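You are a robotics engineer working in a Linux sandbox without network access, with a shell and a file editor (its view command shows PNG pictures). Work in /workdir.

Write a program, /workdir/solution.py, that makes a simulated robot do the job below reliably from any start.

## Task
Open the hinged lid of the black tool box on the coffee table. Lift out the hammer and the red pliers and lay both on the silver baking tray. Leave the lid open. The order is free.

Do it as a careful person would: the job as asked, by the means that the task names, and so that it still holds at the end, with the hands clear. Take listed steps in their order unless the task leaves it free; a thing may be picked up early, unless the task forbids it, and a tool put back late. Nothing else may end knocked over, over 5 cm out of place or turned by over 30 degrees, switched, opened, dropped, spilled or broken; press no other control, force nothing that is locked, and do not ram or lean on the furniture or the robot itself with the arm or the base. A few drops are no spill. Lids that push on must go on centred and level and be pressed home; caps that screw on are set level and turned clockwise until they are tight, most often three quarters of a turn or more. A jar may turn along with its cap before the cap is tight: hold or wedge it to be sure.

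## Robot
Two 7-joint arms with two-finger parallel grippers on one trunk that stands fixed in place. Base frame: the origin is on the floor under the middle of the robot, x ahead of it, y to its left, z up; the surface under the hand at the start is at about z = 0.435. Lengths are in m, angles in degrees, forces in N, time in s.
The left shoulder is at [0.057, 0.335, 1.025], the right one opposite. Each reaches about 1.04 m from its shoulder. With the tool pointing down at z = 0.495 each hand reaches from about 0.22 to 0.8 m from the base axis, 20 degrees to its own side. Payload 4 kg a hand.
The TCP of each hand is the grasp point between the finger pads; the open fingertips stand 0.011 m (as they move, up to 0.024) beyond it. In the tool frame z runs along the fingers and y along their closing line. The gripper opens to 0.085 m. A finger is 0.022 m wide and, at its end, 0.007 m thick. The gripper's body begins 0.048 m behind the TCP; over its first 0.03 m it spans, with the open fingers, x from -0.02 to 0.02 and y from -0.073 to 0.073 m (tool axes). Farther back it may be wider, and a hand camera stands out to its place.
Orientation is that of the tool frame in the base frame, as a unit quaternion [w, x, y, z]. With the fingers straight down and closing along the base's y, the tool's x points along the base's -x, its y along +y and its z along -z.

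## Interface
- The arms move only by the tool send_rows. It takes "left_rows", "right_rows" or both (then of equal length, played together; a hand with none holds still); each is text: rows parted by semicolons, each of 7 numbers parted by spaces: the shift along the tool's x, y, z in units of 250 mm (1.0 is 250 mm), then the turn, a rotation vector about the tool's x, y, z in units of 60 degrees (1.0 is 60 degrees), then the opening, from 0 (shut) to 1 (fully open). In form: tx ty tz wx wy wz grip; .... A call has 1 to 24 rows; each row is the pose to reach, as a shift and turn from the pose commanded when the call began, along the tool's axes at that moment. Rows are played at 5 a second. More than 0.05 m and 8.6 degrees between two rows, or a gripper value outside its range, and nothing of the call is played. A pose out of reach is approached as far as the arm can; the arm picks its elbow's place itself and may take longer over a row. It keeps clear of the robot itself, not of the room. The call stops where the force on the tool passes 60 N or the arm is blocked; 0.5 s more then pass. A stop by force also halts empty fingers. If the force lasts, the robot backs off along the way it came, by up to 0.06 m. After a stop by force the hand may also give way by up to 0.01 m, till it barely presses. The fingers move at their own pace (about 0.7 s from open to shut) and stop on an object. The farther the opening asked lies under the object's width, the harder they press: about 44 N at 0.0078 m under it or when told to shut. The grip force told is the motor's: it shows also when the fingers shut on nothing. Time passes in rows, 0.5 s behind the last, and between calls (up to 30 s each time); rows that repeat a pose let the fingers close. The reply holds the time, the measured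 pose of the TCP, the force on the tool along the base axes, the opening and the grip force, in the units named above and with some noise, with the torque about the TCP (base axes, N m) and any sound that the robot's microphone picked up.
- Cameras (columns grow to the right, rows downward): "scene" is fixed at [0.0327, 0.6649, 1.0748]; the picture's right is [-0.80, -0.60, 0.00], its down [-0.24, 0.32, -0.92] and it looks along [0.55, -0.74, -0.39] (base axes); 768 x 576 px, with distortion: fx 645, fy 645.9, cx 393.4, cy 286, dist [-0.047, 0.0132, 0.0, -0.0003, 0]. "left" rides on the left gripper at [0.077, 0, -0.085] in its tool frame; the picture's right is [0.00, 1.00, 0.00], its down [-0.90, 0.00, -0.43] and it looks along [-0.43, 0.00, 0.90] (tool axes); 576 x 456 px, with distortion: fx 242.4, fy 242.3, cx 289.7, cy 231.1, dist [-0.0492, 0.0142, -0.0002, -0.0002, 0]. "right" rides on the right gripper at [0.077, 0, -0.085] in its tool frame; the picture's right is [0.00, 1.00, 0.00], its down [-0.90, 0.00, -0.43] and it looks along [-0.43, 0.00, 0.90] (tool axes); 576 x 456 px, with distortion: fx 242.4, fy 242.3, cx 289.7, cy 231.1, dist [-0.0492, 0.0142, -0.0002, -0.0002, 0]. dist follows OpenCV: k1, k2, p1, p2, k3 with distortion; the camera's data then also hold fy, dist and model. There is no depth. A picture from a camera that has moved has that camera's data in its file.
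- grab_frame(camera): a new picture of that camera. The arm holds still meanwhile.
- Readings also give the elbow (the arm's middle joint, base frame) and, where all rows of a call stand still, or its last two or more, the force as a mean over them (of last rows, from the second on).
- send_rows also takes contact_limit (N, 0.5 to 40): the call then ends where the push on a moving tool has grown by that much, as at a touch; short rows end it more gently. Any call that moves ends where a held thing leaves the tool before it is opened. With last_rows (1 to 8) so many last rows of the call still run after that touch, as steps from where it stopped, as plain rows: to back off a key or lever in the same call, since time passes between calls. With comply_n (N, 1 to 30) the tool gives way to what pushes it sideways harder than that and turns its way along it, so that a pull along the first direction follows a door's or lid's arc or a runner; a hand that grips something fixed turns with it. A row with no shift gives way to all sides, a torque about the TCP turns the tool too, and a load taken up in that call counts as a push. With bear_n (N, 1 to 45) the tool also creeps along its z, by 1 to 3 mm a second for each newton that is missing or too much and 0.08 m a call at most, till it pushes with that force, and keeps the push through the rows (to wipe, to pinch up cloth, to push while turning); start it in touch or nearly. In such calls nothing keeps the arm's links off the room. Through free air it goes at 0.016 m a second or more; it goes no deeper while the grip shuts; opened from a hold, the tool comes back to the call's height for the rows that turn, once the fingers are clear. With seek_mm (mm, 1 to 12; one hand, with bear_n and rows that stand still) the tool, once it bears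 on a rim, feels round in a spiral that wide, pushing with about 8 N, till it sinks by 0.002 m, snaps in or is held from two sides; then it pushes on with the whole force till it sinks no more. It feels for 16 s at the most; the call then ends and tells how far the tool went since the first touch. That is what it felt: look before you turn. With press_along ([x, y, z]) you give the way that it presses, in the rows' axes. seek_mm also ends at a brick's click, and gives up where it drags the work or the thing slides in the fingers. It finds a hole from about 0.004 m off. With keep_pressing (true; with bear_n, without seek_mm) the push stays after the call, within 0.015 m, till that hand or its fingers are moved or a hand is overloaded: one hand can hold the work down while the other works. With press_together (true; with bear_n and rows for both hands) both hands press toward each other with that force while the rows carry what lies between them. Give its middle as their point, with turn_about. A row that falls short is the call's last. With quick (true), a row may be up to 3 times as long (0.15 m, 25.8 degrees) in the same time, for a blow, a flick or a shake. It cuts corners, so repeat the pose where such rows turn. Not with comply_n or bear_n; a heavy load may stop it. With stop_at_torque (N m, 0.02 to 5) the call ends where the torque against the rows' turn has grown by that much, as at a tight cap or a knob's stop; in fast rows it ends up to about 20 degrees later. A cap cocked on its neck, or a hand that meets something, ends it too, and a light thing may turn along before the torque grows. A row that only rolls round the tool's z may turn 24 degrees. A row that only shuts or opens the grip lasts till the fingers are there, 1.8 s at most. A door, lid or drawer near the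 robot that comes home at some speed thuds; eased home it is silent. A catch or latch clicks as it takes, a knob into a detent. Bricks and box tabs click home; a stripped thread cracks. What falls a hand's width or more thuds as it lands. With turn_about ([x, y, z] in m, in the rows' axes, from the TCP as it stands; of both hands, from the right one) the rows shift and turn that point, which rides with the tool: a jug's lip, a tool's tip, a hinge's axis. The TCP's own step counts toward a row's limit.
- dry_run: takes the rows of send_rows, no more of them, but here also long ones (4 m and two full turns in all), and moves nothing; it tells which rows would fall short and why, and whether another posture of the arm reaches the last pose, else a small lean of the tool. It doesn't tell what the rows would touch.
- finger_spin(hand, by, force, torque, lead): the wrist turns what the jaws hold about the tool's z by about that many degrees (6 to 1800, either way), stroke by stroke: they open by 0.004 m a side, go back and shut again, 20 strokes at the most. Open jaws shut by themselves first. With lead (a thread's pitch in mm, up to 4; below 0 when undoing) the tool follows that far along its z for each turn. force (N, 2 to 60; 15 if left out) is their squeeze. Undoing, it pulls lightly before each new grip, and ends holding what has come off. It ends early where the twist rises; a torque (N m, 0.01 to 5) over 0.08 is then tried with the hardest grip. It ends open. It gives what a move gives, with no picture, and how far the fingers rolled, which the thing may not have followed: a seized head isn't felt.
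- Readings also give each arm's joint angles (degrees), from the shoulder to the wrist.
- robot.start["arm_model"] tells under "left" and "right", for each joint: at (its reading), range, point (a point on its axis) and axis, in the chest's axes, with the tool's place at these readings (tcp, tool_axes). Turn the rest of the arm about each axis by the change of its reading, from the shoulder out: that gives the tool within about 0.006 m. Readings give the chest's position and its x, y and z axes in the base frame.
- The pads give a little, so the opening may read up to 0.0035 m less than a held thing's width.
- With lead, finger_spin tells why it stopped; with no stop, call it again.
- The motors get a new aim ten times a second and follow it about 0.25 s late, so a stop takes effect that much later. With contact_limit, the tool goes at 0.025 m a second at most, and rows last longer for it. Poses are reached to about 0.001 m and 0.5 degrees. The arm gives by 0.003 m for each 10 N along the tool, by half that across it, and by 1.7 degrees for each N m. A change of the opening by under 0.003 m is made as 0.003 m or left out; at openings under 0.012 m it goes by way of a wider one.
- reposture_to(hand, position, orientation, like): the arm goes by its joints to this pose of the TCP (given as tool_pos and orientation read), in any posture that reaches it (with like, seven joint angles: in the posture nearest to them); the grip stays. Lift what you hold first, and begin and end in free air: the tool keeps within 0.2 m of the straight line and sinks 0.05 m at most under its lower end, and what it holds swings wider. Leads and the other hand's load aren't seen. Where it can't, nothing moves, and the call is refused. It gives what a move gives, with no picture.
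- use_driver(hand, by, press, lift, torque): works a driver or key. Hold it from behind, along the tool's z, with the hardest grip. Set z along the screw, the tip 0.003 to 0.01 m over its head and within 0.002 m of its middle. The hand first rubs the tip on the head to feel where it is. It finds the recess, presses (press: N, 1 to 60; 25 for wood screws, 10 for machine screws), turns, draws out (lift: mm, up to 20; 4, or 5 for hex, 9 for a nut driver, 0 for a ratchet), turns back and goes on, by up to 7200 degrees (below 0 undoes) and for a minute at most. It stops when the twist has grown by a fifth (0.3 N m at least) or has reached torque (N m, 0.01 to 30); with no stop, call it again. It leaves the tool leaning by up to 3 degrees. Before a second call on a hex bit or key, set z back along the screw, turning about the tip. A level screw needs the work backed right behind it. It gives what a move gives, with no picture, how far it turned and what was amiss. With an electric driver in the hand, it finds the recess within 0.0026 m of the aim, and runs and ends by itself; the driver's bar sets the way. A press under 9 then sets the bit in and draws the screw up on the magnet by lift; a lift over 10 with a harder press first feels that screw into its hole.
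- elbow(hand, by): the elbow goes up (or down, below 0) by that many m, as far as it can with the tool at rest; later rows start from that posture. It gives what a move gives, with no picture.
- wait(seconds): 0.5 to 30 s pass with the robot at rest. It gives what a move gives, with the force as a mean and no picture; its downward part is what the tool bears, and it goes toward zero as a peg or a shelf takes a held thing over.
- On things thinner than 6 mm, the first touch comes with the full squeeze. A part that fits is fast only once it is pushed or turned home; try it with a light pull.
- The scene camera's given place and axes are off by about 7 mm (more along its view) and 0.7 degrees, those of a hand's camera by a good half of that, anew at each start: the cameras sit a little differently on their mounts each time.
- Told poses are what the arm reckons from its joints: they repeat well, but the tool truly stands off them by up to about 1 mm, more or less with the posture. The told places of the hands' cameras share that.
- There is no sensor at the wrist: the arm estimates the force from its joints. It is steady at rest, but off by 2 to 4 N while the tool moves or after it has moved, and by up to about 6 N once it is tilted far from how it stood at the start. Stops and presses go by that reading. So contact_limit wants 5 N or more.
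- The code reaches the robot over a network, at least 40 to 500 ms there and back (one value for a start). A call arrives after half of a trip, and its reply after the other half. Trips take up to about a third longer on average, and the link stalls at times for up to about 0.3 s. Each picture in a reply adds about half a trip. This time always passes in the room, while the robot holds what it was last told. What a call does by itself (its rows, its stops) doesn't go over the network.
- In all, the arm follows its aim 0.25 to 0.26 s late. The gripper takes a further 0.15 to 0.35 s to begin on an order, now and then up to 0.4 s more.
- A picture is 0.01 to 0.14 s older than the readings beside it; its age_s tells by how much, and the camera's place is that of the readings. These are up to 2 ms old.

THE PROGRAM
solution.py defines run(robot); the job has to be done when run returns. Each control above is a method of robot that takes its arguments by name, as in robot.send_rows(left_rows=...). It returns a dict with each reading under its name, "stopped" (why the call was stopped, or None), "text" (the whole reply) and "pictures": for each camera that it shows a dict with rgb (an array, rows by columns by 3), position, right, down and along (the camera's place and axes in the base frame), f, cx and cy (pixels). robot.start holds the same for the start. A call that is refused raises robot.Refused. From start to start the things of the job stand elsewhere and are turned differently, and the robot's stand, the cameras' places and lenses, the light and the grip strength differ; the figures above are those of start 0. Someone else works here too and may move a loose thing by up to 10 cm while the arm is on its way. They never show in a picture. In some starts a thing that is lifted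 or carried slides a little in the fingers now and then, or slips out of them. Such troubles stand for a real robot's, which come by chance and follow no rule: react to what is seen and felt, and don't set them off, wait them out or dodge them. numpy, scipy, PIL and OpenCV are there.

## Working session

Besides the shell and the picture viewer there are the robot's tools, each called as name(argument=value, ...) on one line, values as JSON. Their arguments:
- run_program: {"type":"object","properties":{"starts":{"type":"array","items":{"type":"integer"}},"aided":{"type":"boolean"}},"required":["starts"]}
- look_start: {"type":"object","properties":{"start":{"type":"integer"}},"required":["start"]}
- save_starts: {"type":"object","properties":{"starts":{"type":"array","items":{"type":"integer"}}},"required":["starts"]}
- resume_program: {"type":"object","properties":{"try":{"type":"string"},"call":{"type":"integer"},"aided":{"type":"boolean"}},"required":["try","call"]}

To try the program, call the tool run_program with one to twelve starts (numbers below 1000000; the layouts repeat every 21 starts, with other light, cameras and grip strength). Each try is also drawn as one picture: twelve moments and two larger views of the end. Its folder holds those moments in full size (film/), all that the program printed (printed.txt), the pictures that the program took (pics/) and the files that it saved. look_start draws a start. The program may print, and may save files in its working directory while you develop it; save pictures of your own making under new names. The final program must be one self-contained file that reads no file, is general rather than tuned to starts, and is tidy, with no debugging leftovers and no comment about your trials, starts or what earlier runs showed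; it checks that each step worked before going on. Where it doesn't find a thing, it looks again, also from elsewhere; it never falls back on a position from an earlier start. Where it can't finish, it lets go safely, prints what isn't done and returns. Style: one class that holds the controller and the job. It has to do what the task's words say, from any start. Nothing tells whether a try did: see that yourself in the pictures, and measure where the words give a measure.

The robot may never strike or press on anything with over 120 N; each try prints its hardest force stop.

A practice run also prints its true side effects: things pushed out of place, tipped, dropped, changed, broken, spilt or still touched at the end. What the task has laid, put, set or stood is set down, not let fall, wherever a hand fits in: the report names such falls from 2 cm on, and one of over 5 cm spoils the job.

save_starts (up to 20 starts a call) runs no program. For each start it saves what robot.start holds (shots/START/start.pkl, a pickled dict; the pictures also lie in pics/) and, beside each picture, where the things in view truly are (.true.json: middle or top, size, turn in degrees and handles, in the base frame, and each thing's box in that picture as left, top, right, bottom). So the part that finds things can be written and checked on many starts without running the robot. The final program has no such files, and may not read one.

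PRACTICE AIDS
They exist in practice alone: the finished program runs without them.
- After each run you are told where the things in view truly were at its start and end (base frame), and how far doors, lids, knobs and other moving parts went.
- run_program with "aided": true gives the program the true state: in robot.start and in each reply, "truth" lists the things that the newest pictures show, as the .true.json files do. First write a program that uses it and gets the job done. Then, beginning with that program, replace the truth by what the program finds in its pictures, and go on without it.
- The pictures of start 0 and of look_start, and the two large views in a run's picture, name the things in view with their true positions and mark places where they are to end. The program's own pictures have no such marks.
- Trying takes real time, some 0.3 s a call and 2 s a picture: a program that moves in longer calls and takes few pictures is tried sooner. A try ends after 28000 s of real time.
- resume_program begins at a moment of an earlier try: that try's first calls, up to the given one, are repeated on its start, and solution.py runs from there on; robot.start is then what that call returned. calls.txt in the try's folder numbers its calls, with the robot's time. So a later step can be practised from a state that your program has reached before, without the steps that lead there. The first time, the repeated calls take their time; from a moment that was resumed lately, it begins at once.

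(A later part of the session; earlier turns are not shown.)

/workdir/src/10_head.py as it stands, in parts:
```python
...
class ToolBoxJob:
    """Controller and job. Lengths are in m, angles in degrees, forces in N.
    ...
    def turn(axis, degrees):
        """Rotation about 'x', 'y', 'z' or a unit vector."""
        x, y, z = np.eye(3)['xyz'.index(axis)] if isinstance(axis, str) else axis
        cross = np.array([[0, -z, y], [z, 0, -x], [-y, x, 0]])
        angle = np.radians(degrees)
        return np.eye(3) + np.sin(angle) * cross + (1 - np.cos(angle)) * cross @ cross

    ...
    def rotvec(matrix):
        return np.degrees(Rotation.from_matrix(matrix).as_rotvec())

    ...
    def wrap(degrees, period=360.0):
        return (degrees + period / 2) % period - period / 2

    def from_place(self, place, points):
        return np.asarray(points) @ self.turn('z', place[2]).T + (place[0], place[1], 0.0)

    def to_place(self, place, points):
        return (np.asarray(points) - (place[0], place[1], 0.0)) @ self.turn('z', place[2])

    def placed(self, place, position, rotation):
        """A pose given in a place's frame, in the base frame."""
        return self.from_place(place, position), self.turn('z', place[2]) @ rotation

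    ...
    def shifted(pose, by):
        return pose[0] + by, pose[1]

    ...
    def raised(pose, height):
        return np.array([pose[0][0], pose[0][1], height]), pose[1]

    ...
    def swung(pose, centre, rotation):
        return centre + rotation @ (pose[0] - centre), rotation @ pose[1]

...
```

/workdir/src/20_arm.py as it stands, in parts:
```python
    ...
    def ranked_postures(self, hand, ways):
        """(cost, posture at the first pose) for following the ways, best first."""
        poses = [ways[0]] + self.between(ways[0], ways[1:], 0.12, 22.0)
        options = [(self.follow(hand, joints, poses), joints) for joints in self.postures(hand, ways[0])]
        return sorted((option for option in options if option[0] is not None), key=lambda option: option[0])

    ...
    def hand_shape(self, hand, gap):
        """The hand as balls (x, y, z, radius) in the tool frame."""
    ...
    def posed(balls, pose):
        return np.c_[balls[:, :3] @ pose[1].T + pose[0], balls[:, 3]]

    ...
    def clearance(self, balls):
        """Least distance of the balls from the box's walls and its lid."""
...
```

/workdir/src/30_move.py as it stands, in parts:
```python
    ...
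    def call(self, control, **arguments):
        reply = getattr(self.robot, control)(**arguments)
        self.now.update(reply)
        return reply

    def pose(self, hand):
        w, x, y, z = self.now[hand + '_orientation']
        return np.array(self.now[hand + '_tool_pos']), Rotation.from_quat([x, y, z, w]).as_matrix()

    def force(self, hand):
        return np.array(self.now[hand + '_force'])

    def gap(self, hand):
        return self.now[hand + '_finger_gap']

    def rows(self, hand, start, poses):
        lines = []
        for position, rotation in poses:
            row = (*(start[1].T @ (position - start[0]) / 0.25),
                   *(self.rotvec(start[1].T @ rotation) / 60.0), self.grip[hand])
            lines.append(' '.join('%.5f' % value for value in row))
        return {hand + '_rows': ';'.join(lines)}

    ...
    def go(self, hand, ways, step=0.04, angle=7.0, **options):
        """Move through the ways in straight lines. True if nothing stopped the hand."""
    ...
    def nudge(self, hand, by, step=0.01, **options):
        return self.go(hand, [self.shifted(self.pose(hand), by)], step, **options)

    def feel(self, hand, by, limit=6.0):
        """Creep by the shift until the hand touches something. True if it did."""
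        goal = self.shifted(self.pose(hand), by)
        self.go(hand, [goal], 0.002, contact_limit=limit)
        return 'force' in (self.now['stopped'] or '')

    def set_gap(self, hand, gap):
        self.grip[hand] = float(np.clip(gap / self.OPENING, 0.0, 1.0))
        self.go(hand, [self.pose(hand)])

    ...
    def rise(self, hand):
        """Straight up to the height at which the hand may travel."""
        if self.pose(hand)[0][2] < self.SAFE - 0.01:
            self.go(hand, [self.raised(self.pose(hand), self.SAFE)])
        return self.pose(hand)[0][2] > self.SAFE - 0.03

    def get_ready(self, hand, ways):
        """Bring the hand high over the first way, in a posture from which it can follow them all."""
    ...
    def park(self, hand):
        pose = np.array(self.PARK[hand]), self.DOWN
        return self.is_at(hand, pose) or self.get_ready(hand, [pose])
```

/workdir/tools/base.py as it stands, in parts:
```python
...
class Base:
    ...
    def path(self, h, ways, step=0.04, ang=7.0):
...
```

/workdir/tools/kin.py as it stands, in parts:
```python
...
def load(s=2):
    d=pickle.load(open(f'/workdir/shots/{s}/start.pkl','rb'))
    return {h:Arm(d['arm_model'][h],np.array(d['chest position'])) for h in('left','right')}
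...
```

View /workdir/out/a.jpg

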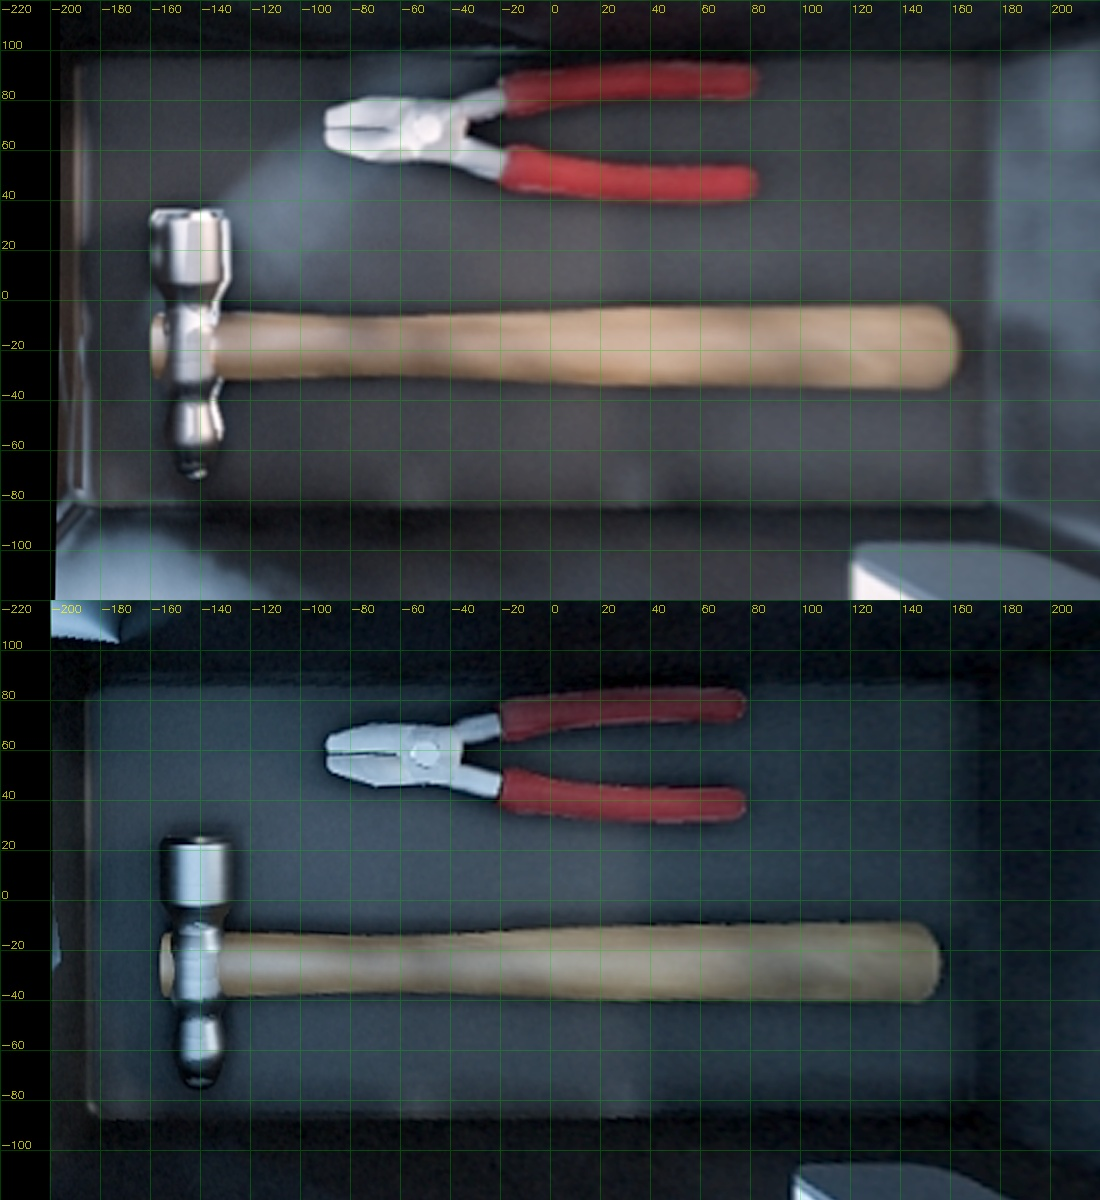

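```bash
cd /workdir && cat > tools/layouts.py <<'EOF'
import json,glob,pickle,numpy as np
L={}
for s in range(40):
    T={}
    for f in glob.glob(f'/workdir/shots/{s}/pics/*.true.json'):
        d=json.load(open(f)); d=d if isinstance(d,list) else d.get('things',d)
        for t in d: T[t['name']]=t
    L[s]=T
if __name__=='__main__':
    for s in range(40):
        T=L[s]; d=pickle.load(open(f'/workdir/shots/{s}/start.pkl','rb'))
        l=T.get('tool box lid'); t=T.get('baking tray')
        print(s,l and l['centre'],t and (t['centre'],t['yaw']),t and round(t['centre'][1]-l['centre'][1],3),d['chest position'],np.round(d['chest axes'][0],3),d['left_tool_pos'],d['right_tool_pos'])
EOF
python tools/layouts.py
```

```text
0 [0.406, 0.061, 0.602] ([0.59, -0.287, 0.444], -3.0) -0.348 [-0.0001, -0.0001, 1.0248] [ 1. -0.  0.] [0.562, 0.2787, 0.9157] [0.5274, -0.1309, 0.9269]
1 [0.572, 0.111, 0.602] ([0.384, -0.149, 0.444], -2.0) -0.26 [-0.0001, -0.0, 1.0248] [ 1. -0.  0.] [0.5287, 0.3756, 1.0066] [0.527, -0.1307, 0.9593]
2 [0.57, 0.065, 0.602] ([0.736, -0.235, 0.444], -9.0) -0.3 [-0.0001, 0.0001, 1.0248] [ 1. -0.  0.] [0.4891, 0.2369, 0.9891] [0.5186, -0.1619, 0.9454]
3 [0.572, 0.111, 0.602] ([0.398, -0.204, 0.444], 4.0) -0.315 [-0.0, 0.0001, 1.0245] [ 1. -0.  0.] [0.537, 0.3237, 0.9371] [0.5318, -0.1157, 0.9792]
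4 [0.694, 0.061, 0.602] ([0.611, -0.248, 0.444], -167.0) -0.309 [-0.0001, 0.0001, 1.0248] [ 1. -0.  0.] [0.5511, 0.3316, 0.9097] [0.5164, -0.1676, 1.0068]
5 [0.672, 0.061, 0.602] ([0.635, -0.267, 0.444], 172.0) -0.328 [0.0001, 0.0002, 1.0247] [ 1. -0.  0.] [0.4926, 0.2295, 0.9765] [0.5772, -0.2445, 0.9438]
6 [0.645, 0.111, 0.602] ([0.736, -0.205, 0.444], -12.0) -0.316 [-0.0001, -0.0, 1.0249] [1. 0. 0.] [0.5308, 0.3684, 0.983] [0.5334, -0.1025, 0.9968]
7 [0.57, 0.166, 0.602] ([0.497, -0.185, 0.444], -72.0) -0.351 [0.0, 0.0001, 1.0248] [ 1. -0.  0.] [0.5808, 0.4476, 0.9065] [0.4581, -0.0464, 0.9386]
8 [0.678, 0.061, 0.602] ([0.584, -0.257, 0.444], 3.0) -0.318 [-0.0, -0.0002, 1.0248] [1. 0. 0.] [0.5716, 0.2579, 0.9306] [0.5147, -0.1732, 1.0023]
9 [0.467, 0.111, 0.602] ([0.555, -0.169, 0.444], 2.0) -0.28 [-0.0, -0.0001, 1.025] [1. 0. 0.] [0.5208, 0.3492, 0.9837] [0.5681, -0.1773, 0.9207]
10 [0.433, 0.061, 0.602] ([0.421, -0.227, 0.444], -1.0) -0.288 [0.0001, -0.0001, 1.0248] [1. 0. 0.] [0.5421, 0.3144, 0.9995] [0.5266, -0.1349, 0.9839]
11 [0.57, 0.161, 0.602] ([0.525, -0.232, 0.444], 177.0) -0.393 [0.0001, -0.0001, 1.0249] [1. 0. 0.] [0.546, 0.4067, 0.9833] [0.5296, -0.1216, 0.9326]
12 [0.613, 0.111, 0.602] ([0.639, -0.204, 0.444], -177.0) -0.315 [-0.0, 0.0, 1.0248] [ 1. -0.  0.] [0.5771, 0.3137, 0.9563] [0.5341, -0.0987, 0.8981]
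13 [0.718, 0.161, 0.602] ([0.617, -0.183, 0.444], 177.0) -0.344 [0.0001, -0.0002, 1.0248] [ 1. -0.  0.] [0.5972, 0.4578, 0.939] [0.5209, -0.1543, 0.936]
14 [0.696, 0.161, 0.602] ([0.676, -0.155, 0.444], -176.0) -0.316 [-0.0001, -0.0001, 1.0249] [ 1. -0.  0.] [0.4845, 0.3985, 0.9879] [0.5238, -0.1445, 0.9676]
15 [0.706, 0.161, 0.602] ([0.662, -0.143, 0.444], -173.0) -0.304 [-0.0002, -0.0001, 1.0248] [1. 0. 0.] [0.5413, 0.3159, 0.935] [0.4541, -0.0705, 0.9072]
16 [0.52, 0.073, 0.602] ([0.52, -0.238, 0.444], 180.0) -0.311 [0.0001, -0.0, 1.0248] [ 1. -0.  0.] [0.5654, 0.2724, 0.9212] [0.5197, -0.1599, 1.0047]
17 [0.581, 0.161, 0.602] ([0.604, -0.167, 0.444], 166.0) -0.328 [-0.0, -0.0002, 1.0249] [ 1. -0.  0.] [0.4913, 0.3107, 0.8994] [0.5302, -0.12, 0.8981]
18 [0.652, 0.111, 0.602] ([0.638, -0.194, 0.444], -164.0) -0.305 [0.0001, 0.0001, 1.0249] [1. 0. 0.] [0.5446, 0.3105, 0.9348] [0.5786, -0.1959, 0.9302]
19 [0.674, 0.061, 0.602] ([0.657, -0.27, 0.444], -12.0) -0.331 [0.0002, 0.0, 1.0247] [1. 0. 0.] [0.5838, 0.2269, 0.8983] [0.5942, -0.1965, 0.9182]
20 [0.424, 0.061, 0.602] ([0.402, -0.23, 0.444], 7.0) -0.291 [0.0001, 0.0, 1.0249] [ 1. -0.  0.] [0.5515, 0.298, 0.9027] [0.5304, -0.1182, 0.9203]
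21 [0.406, 0.061, 0.602] ([0.59, -0.287, 0.444], -3.0) -0.348 [-0.0001, -0.0, 1.0247] [ 1. -0.  0.] [0.5849, 0.2381, 0.9264] [0.5875, -0.218, 0.9021]
22 [0.572, 0.111, 0.602] ([0.384, -0.149, 0.444], -2.0) -0.26 [-0.0001, 0.0002, 1.0247] [ 1. -0.  0.] [0.5107, 0.3095, 1.0064] [0.5299, -0.1203, 0.9966]
23 [0.57, 0.065, 0.602] ([0.736, -0.235, 0.444], -9.0) -0.3 [0.0, 0.0, 1.0248] [ 1. -0.  0.] [0.5558, 0.2549, 0.9326] [0.5247, -0.1395, 0.9718]
24 [0.572, 0.111, 0.602] ([0.398, -0.204, 0.444], 4.0) -0.315 [-0.0001, 0.0, 1.0246] [ 1. -0.  0.] [0.5813, 0.3951, 0.9063] [0.5289, -0.1265, 0.9896]
25 [0.694, 0.061, 0.602] ([0.611, -0.248, 0.444], -167.0) -0.309 [0.0001, -0.0002, 1.0249] [ 1. -0.  0.] [0.5663, 0.2699, 0.9578] [0.5372, -0.225, 0.9234]
26 [0.672, 0.061, 0.602] ([0.635, -0.267, 0.444], 172.0) -0.328 [0.0, -0.0002, 1.0249] [1. 0. 0.] [0.4809, 0.2521, 1.0062] [0.5594, -0.2362, 0.9463]
27 [0.645, 0.111, 0.602] ([0.736, -0.205, 0.444], -12.0) -0.316 [-0.0001, -0.0, 1.0248] [1. 0. 0.] [0.5172, 0.355, 1.0064] [0.5128, -0.1795, 0.9803]
28 [0.57, 0.166, 0.602] ([0.497, -0.185, 0.444], -72.0) -0.351 [0.0001, 0.0002, 1.0246] [1. 0. 0.] [0.4739, 0.4111, 1.0012] [0.4572, -0.0455, 0.9259]
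29 [0.678, 0.061, 0.602] ([0.584, -0.257, 0.444], 3.0) -0.318 [-0.0002, 0.0001, 1.0248] [ 1. -0.  0.] [0.5563, 0.29, 0.9091] [0.5132, -0.1787, 0.9549]
30 [0.467, 0.111, 0.602] ([0.555, -0.169, 0.444], 2.0) -0.28 [-0.0, 0.0001, 1.0245] [1. 0. 0.] [0.5319, 0.3827, 0.9502] [0.5326, -0.1052, 0.9528]
31 [0.433, 0.061, 0.602] ([0.421, -0.227, 0.444], -1.0) -0.288 [-0.0001, 0.0002, 1.0249] [ 1. -0.  0.] [0.4839, 0.2472, 0.9923] [0.5828, -0.2319, 0.9076]
32 [0.57, 0.161, 0.602] ([0.525, -0.232, 0.444], 177.0) -0.393 [0.0, -0.0, 1.0249] [1. 0. 0.] [0.5344, 0.3289, 0.9842] [0.4581, -0.041, 0.8968]
33 [0.613, 0.111, 0.602] ([0.639, -0.204, 0.444], -177.0) -0.315 [-0.0, -0.0001, 1.0246] [1. 0. 0.] [0.5024, 0.3428, 1.0066] [0.5265, -0.1349, 0.9993]
34 [0.718, 0.161, 0.602] ([0.617, -0.183, 0.444], 177.0) -0.344 [0.0, 0.0001, 1.0248] [ 1. -0.  0.] [0.5944, 0.4613, 0.9088] [0.5974, -0.154, 0.9139]
35 [0.696, 0.161, 0.602] ([0.676, -0.155, 0.444], -176.0) -0.316 [0.0001, -0.0001, 1.0247] [ 1. -0.  0.] [0.5823, 0.477, 0.9232] [0.5357, -0.0924, 0.9412]
36 [0.706, 0.161, 0.602] ([0.662, -0.143, 0.444], -173.0) -0.304 [-0.0002, -0.0001, 1.0247] [1. 0. 0.] [0.5267, 0.3396, 0.934] [0.4568, -0.0543, 0.9012]
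37 [0.52, 0.073, 0.602] ([0.52, -0.238, 0.444], 180.0) -0.311 [-0.0001, -0.0001, 1.0247] [ 1. -0.  0.] [0.5121, 0.3117, 1.0072] [0.5874, -0.1723, 0.9339]
38 [0.581, 0.161, 0.602] ([0.604, -0.167, 0.444], 166.0) -0.328 [0.0001, 0.0, 1.0249] [1. 0. 0.] [0.5981, 0.4516, 0.956] [0.4518, -0.0851, 1.0063]
39 [0.652, 0.111, 0.602] ([0.638, -0.194, 0.444], -164.0) -0.305 [0.0, 0.0001, 1.0247] [ 1. -0.  0.] [0.5424, 0.3139, 0.9305] [0.5239, -0.1441, 0.9147]
```

```bash
cd /workdir && cat > tools/off.py <<'EOF'
import sys,pickle,time,itertools,numpy as np
sys.path.insert(0,'/workdir/tools')
from layouts import L
def build(*parts):
    ns={}; exec(compile(''.join(open('/workdir/src/'+p).read() for p in parts),'job','exec'),ns); return ns['ToolBoxJob']
class Fake:
    def __init__(s,n): s.start=pickle.load(open(f'/workdir/shots/{n}/start.pkl','rb'))
EOF
cat > tools/p1.py <<'EOF'
from off import *
from multiprocessing import Pool
J=build('10_head.py','20_arm.py','30_move.py')
def one(s):
    b=J(Fake(s)); c=L[s]['tool box lid']['centre']; b.box=np.array([c[0],c[1]-0.005,0]); b.lid_angle=105
    t=L[s]['baking tray']; tray=np.array([*t['centre'][:2],b.wrap(t['yaw'],180)])
    out=[]
    for hand in b.HANDS:
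      for flip in (0,180):
        for pitch in (-15,0,10,18,25):
          for roll in (0,-5,-10):
            R=b.turn('x',roll)@b.turn('y',-pitch)@b.DOWN@b.turn('z',flip)
            g=b.placed(b.box,np.array([-0.095,-0.026,0.447])-R@[0,0,0.024],R)
            cl=b.clearance(b.posed(b.hand_shape(hand,0.045),g))
            if cl<0.004: continue
            r0=b.ranked_postures(hand,[b.raised(g,0.87),g])
            best=None
            if r0:
              for side in (-0.06,0.0,0.05):
                p=b.placed(tray,np.array([-0.095,side,0.447])-R@[0,0,0.024],R)
                cl2=min(b.clearance(b.posed(b.hand_shape(hand,0.045),b.raised(p,z))) for z in (0.47,0.55,0.62,0.7,0.78))
                if cl2<0.01: continue
                r=b.ranked_postures(hand,[b.raised(g,0.87),g,b.raised(g,0.87),b.raised(p,0.87),p])
                if r and (best is None or r[0][0]<best[0]): best=(round(r[0][0],2),side,round(cl2,3))
            if r0: out.append((best[0] if best else 99,hand,flip,pitch,roll,round(cl,3),round(r0[0][0],2),best))
    out.sort(key=lambda o:o[0])
    return s,out
if __name__=='__main__':
    with Pool(4) as P:
        for s,out in P.imap(one,range(21)):
            print(s,L[s]['tool box lid']['centre'][:2],len(out),sum(o[0]<99 for o in out))
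            for o in out[:3]: print('    ',[x if not isinstance(x,np.floating) else float(x) for x in o[1:7]],o[7] and [float(x) for x in o[7]])
EOF
nproc; cd tools && time python p1.py
```

```text
2
0 [0.406, 0.061] 18 10
     ['right', 180, -15, -5, 0.009, 0.0] [0.0, -0.06, 0.105]
     ['right', 180, -15, -10, 0.018, 0.0] [0.0, -0.06, 0.077]
     ['right', 180, 0, -5, 0.009, 0.0] [0.0, -0.06, 0.101]
1 [0.572, 0.111] 18 14
     ['left', 180, 0, -5, 0.009, 0.0] [0.0, -0.06, 0.04]
     ['left', 180, 10, -5, 0.009, 0.0] [0.0, -0.06, 0.059]
     ['left', 180, 10, -10, 0.018, 0.0] [0.0, -0.06, 0.048]
2 [0.57, 0.065] 18 8
     ['right', 180, 0, -5, 0.009, 0.0] [0.0, -0.06, 0.045]
     ['right', 180, -15, -5, 0.009, 0.0] [0.1, -0.06, 0.054]
     ['right', 0, -15, -5, 0.009, 0.0] [0.24, -0.06, 0.054]
3 [0.572, 0.111] 18 17
     ['left', 180, 0, -5, 0.009, 0.0] [0.0, 0.0, 0.035]
     ['left', 180, 10, -5, 0.009, 0.0] [0.0, 0.0, 0.053]
     ['left', 180, 10, -10, 0.018, 0.0] [0.0, 0.0, 0.042]
4 [0.694, 0.061] 14 6
     ['right', 180, 18, -5, 0.004, 0.12] [0.13, -0.06, 0.101]
     ['right', 180, 10, -5, 0.009, 0.21] [0.21, 0.0, 0.042]
     ['right', 180, 10, -10, 0.018, 0.27] [0.27, -0.06, 0.076]
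5 [0.672, 0.061] 14 5
     ['right', 180, 18, -5, 0.004, 0.05] [0.05, -0.06, 0.064]
     ['right', 180, 10, -5, 0.009, 0.11] [0.11, -0.06, 0.065]
     ['right', 180, 0, -5, 0.009, 0.22] [0.22, -0.06, 0.073]
6 [0.645, 0.111] 14 5
     ['right', 180, 10, -5, 0.009, 0.17] [0.22, -0.06, 0.042]
     ['right', 180, 0, -5, 0.009, 0.29] [0.29, -0.06, 0.055]
     ['right', 180, 18, -5, 0.004, 0.1] [0.41, -0.06, 0.032]
7 [0.57, 0.166] 14 2
     ['left', 180, -15, -5, 0.009, 0.0] [0.15, -0.06, 0.037]
     ['left', 180, -15, -10, 0.018, 0.0] [0.4, -0.06, 0.034]
     ['left', 0, -15, -5, 0.009, 0.0] None
8 [0.678, 0.061] 14 8
     ['right', 180, 10, -5, 0.009, 0.13] [0.13, -0.06, 0.088]
     ['right', 180, 10, -10, 0.018, 0.18] [0.18, -0.06, 0.065]
     ['right', 180, 18, -5, 0.004, 0.06] [0.2, 0.0, 0.035]
9 [0.467, 0.111] 18 14
     ['right', 180, 0, -5, 0.009, 0.0] [0.05, -0.06, 0.043]
     ['right', 0, -15, -5, 0.009, 0.0] [0.15, -0.06, 0.039]
     ['right', 180, -15, -5, 0.009, 0.0] [0.16, -0.06, 0.039]
10 [0.433, 0.061] 18 13
     ['right', 0, -15, -5, 0.009, 0.0] [0.02, -0.06, 0.046]
     ['right', 180, -15, -5, 0.009, 0.0] [0.02, -0.06, 0.046]
     ['right', 0, -15, -10, 0.018, 0.0] [0.68, -0.06, 0.018]
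11 [0.57, 0.161] 14 14
     ['left', 180, 18, -5, 0.004, 0.04] [0.06, 0.0, 0.087]
     ['right', 180, 0, -5, 0.009, 0.16] [0.16, -0.06, 0.146]
     ['right', 180, 10, -10, 0.018, 0.14] [0.17, 0.0, 0.055]
12 [0.613, 0.111] 14 7
     ['right', 180, 18, -5, 0.004, 0.02] [0.02, -0.06, 0.083]
     ['right', 180, 10, -5, 0.009, 0.06] [0.06, -0.06, 0.081]
     ['right', 180, 10, -10, 0.018, 0.1] [0.1, -0.06, 0.053]
13 [0.718, 0.161] 10 6
     ['left', 180, 18, -5, 0.004, 0.0] [0.28, 0.0, 0.047]
     ['left', 180, 10, -5, 0.009, 0.0] [0.38, 0.0, 0.045]
     ['left', 180, 10, -10, 0.018, 0.0] [0.67, -0.06, 0.077]
14 [0.696, 0.161] 11 5
     ['right', 180, 18, -5, 0.004, 0.61] [0.61, -0.06, 0.088]
     ['left', 180, 18, -5, 0.004, 0.0] [0.98, 0.0, 0.03]
     ['left', 180, 10, -5, 0.009, 0.0] [1.37, 0.0, 0.026]
15 [0.706, 0.161] 10 5
     ['left', 180, 18, -5, 0.004, 0.0] [0.67, 0.0, 0.027]
     ['right', 180, 18, -5, 0.004, 0.68] [0.68, -0.06, 0.083]
     ['left', 180, 10, -10, 0.018, 0.0] [1.15, -0.06, 0.052]
16 [0.52, 0.073] 18 14
     ['right', 180, -15, -5, 0.009, 0.0] [0.0, -0.06, 0.069]
     ['right', 180, 0, -5, 0.009, 0.0] [0.0, -0.06, 0.07]
     ['right', 0, -15, -5, 0.009, 0.0] [0.02, -0.06, 0.069]
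17 [0.581, 0.161] 14 10
     ['right', 180, 10, -5, 0.009, 0.12] [0.12, -0.06, 0.049]
     ['right', 180, 0, -5, 0.009, 0.21] [0.21, -0.06, 0.063]
     ['right', 180, 18, -5, 0.004, 0.07] [0.26, -0.06, 0.037]
18 [0.652, 0.111] 14 8
     ['right', 180, 18, -5, 0.004, 0.12] [0.12, -0.06, 0.103]
     ['right', 180, 10, -5, 0.009, 0.2] [0.2, 0.0, 0.043]
     ['right', 180, 10, -10, 0.018, 0.26] [0.26, -0.06, 0.076]
19 [0.674, 0.061] 14 5
     ['right', 180, 18, -5, 0.004, 0.05] [0.05, -0.06, 0.049]
     ['right', 180, 10, -5, 0.009, 0.11] [0.11, -0.06, 0.057]
     ['right', 180, 0, -5, 0.009, 0.23] [0.23, -0.06, 0.069]
20 [0.424, 0.061] 18 15
     ['right', 180, -15, -5, 0.009, 0.0] [0.07, -0.06, 0.05]
     ['right', 0, -15, -5, 0.009, 0.0] [0.1, -0.06, 0.05]
     ['left', 180, 0, -5, 0.009, 0.0] [0.53, -0.06, 0.061]
real	0m45.483s
user	1m28.060s
sys	0m0.214s
```

```bash
cd /workdir && cat > src/50_lid.py <<'EOF'

    # ------------------------------------------------------------- the lid

    def wall_pose(self, side, along, height, slope, finger, toe=0.0):
        """The open hand, sloping down at the box's front (side 1) or back (-1), 2 cm from the wall."""
        rotation = (self.turn('z', toe) @ self.turn('x', side * (slope - 90.0))
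                    @ self.DOWN @ self.turn('z', -90.0 * side))
        point = np.array([along, side * (self.BOX_HALF[1] + 0.023), height])
        return self.placed(self.box, point - rotation @ finger, rotation)

    def touch_wall(self, hand, pose, inward):
        """Bring the fingertips against the wall. True if it stood where it was seen."""
        over = self.shifted(pose, -0.02 * inward + (0.0, 0.0, 0.1))
        self.set_gap(hand, self.OPENING)
        if not (self.get_ready(hand, [over, pose, self.shifted(pose, 0.04 * inward)])
                and self.go(hand, [over]) and self.creep(hand, [pose])):
            return False
        return self.feel(hand, 0.04 * inward) and (self.pose(hand)[0] - pose[0]) @ inward > 0.008

    def free_catch(self, behind, ahead, push):
        """One hand backs the box. The other pins its front with a finger and lifts the tab with the second."""
        front = self.turn('z', self.box[2])[:, 1]
        hinge_line = self.turn('z', self.box[2])[:, 0]
        near = -np.sign(hinge_line @ (*self.box[:2], 0.0))
        pinning = np.array([0.011, -near * 0.046, 0.011])
        back_pose = self.wall_pose(-1, near * 0.09, self.RIM - 0.014, 55.0, pinning * (1, 0, 1))
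        front_pose = self.wall_pose(1, near * 0.105, self.RIM - 0.007, 30.0, pinning, toe=-near * 3.0)
        touching = self.touch_wall(behind, back_pose, front) and self.touch_wall(ahead, front_pose, -front)
        if touching:
            for twist in (0.0, 0.0, 4.0, 4.0, 4.0, 4.0, 4.0):
                start = self.pose(ahead)
                pivot = start[0] + start[1] @ pinning
                poses = [self.swung(start, pivot, self.turn(front, near * twist * share))
                         for share in (0.0, 0.0, 0.0, 0.25, 0.5, 0.75, 1.0)]
                self.call('send_rows', **self.rows(ahead, start, poses), bear_n=push,
                          press_along=(start[1].T @ -front).tolist(), keep_pressing=True)
                self.note('pry', ahead, (self.to_place(self.box, [self.pose(ahead)[0] + self.pose(ahead)[1] @ (pinning * (1, s, 1)) for s in (1, -1)]) * 1000).round(1).tolist())
        for hand, away in ((ahead, front), (behind, -front)):
            if self.pose(hand)[0][2] < self.SAFE - 0.05:
                self.nudge(hand, 0.025 * away, 0.003)
                self.nudge(hand, 0.025 * away)
        for hand in (ahead, behind):
            self.rise(hand)
        return touching

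    def bar_ways(self):
        """Poses of the hand on the lid's bar, from shut to open."""
        hinge_line = self.turn('z', self.box[2])[:, 0]
        near = -np.sign(hinge_line @ (*self.box[:2], 0.0))
        rotation = self.turn('y', near * 25.0) @ self.DOWN @ self.turn('z', 90.0 + 90.0 * near)
        grasp = self.placed(self.box, (near * 0.03, 0.0, self.BAR_TOP + 0.009), rotation)
        hinge = self.from_place(self.box, self.HINGE)
        return [self.swung(grasp, hinge, self.turn(hinge_line, angle)) for angle in np.linspace(2.0, 102.0, 11)]

    def swing_lid(self, hand):
        """Take the lid by its bar and swing it open. False if it is missed or still caught."""
        ways = self.bar_ways()
        self.set_gap(hand, 0.055)
        if not (self.get_ready(hand, ways) and self.go(hand, [self.shifted(ways[0], (0.0, 0.0, 0.08))])
                and self.creep(hand, [ways[0]])):
            return False
        self.set_gap(hand, 0.0)
        hinge_line = self.turn('z', self.box[2])[:, 0]
        hinge = self.from_place(self.box, self.HINGE)
        shut, idle = self.pose(hand)[1], self.force(hand)
        angle = lambda: 2.0 + self.rotvec(self.pose(hand)[1] @ shut.T) @ hinge_line

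        def swing(goal, step):
            start, by = self.pose(hand), goal - angle()
            parts = np.linspace(0.0, by, int(abs(by) / step) + 2)[1:]
            return self.go(hand, [self.swung(start, hinge, self.turn(hinge_line, part)) for part in parts])

        self.note('bar', hand)
        free = 0.012 < self.gap(hand) < 0.032 and swing(11.0, 1.0)
        self.note('bar up', hand, idle, angle())
        free = free and idle[2] - self.force(hand)[2] < 12.0
        opened = free and all(swing(goal, 3.0) and self.gap(hand) > 0.012 for goal in (35.0, 60.0, 85.0, 102.0))
        self.note('swung', hand, angle())
        if not opened and self.gap(hand) > 0.012:
            swing(2.0, 2.0)
        self.set_gap(hand, 0.045)
        self.nudge(hand, -0.07 * self.pose(hand)[1][:, 2])
        self.lid_angle = self.LID_OPEN if opened else 0.0
        return opened
EOF
python - <<'EOF'
import re
p='/workdir/src/30_move.py'
s=open(p).read()
s=s.replace('''    def feel(self, hand, by, limit=6.0):''','''    def creep(self, hand, ways, limit=12.0):
        """Like go, but slowly, and stopping at a touch."""
        return self.go(hand, ways, 0.005, 2.0, contact_limit=limit)

    def feel(self, hand, by, limit=6.0):''')
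open(p,'w').write(s)
EOF
cat > src/90_dev.py <<'EOF'

    def note(self, tag, hand, *more):
        n = self.now
        print(tag, n['clock'], hand, n[hand + '_tool_pos'], 'F', n[hand + '_force'], 'T', n[hand + '_ft_torque'], 'gap', self.gap(hand),
              'q', n[hand + '_joint angles'], *more, n.get('stopped') or '')

    def truth(self, cam):
        self.call('grab_frame', camera=cam)
        return {t['name']: t for t in self.now['truth']}
EOF
cat > tools/d3.py <<'EOF'


def run(robot):
    b = ToolBoxJob(robot)
    lid=[t for t in robot.start['truth'] if 'lid' in t['name']][0]
    b.box=np.array([*lid['centre'][:2],0.0])
    print('pry', b.free_catch('right','left',26.0))
    b.park('left')
    T=b.truth('right'); print(T['tool box lid'])
    b.box=np.array([*T['tool box']['centre'][:2],b.wrap(T['tool box']['yaw'],180)]) if 'tool box' in T else np.array([*T['tool box lid']['centre'][:2],0])
    print('swing', b.swing_lid('right'))
    b.park('right')
    print(b.get_ready('left',[b.placed(b.box,(0.0,0.03,0.8),b.DOWN)]))
    for t in b.truth('left').values(): print(t)
EOF
cat src/10_head.py src/20_arm.py src/30_move.py src/50_lid.py src/90_dev.py tools/d3.py > solution.py
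```

```text
(no output)
```

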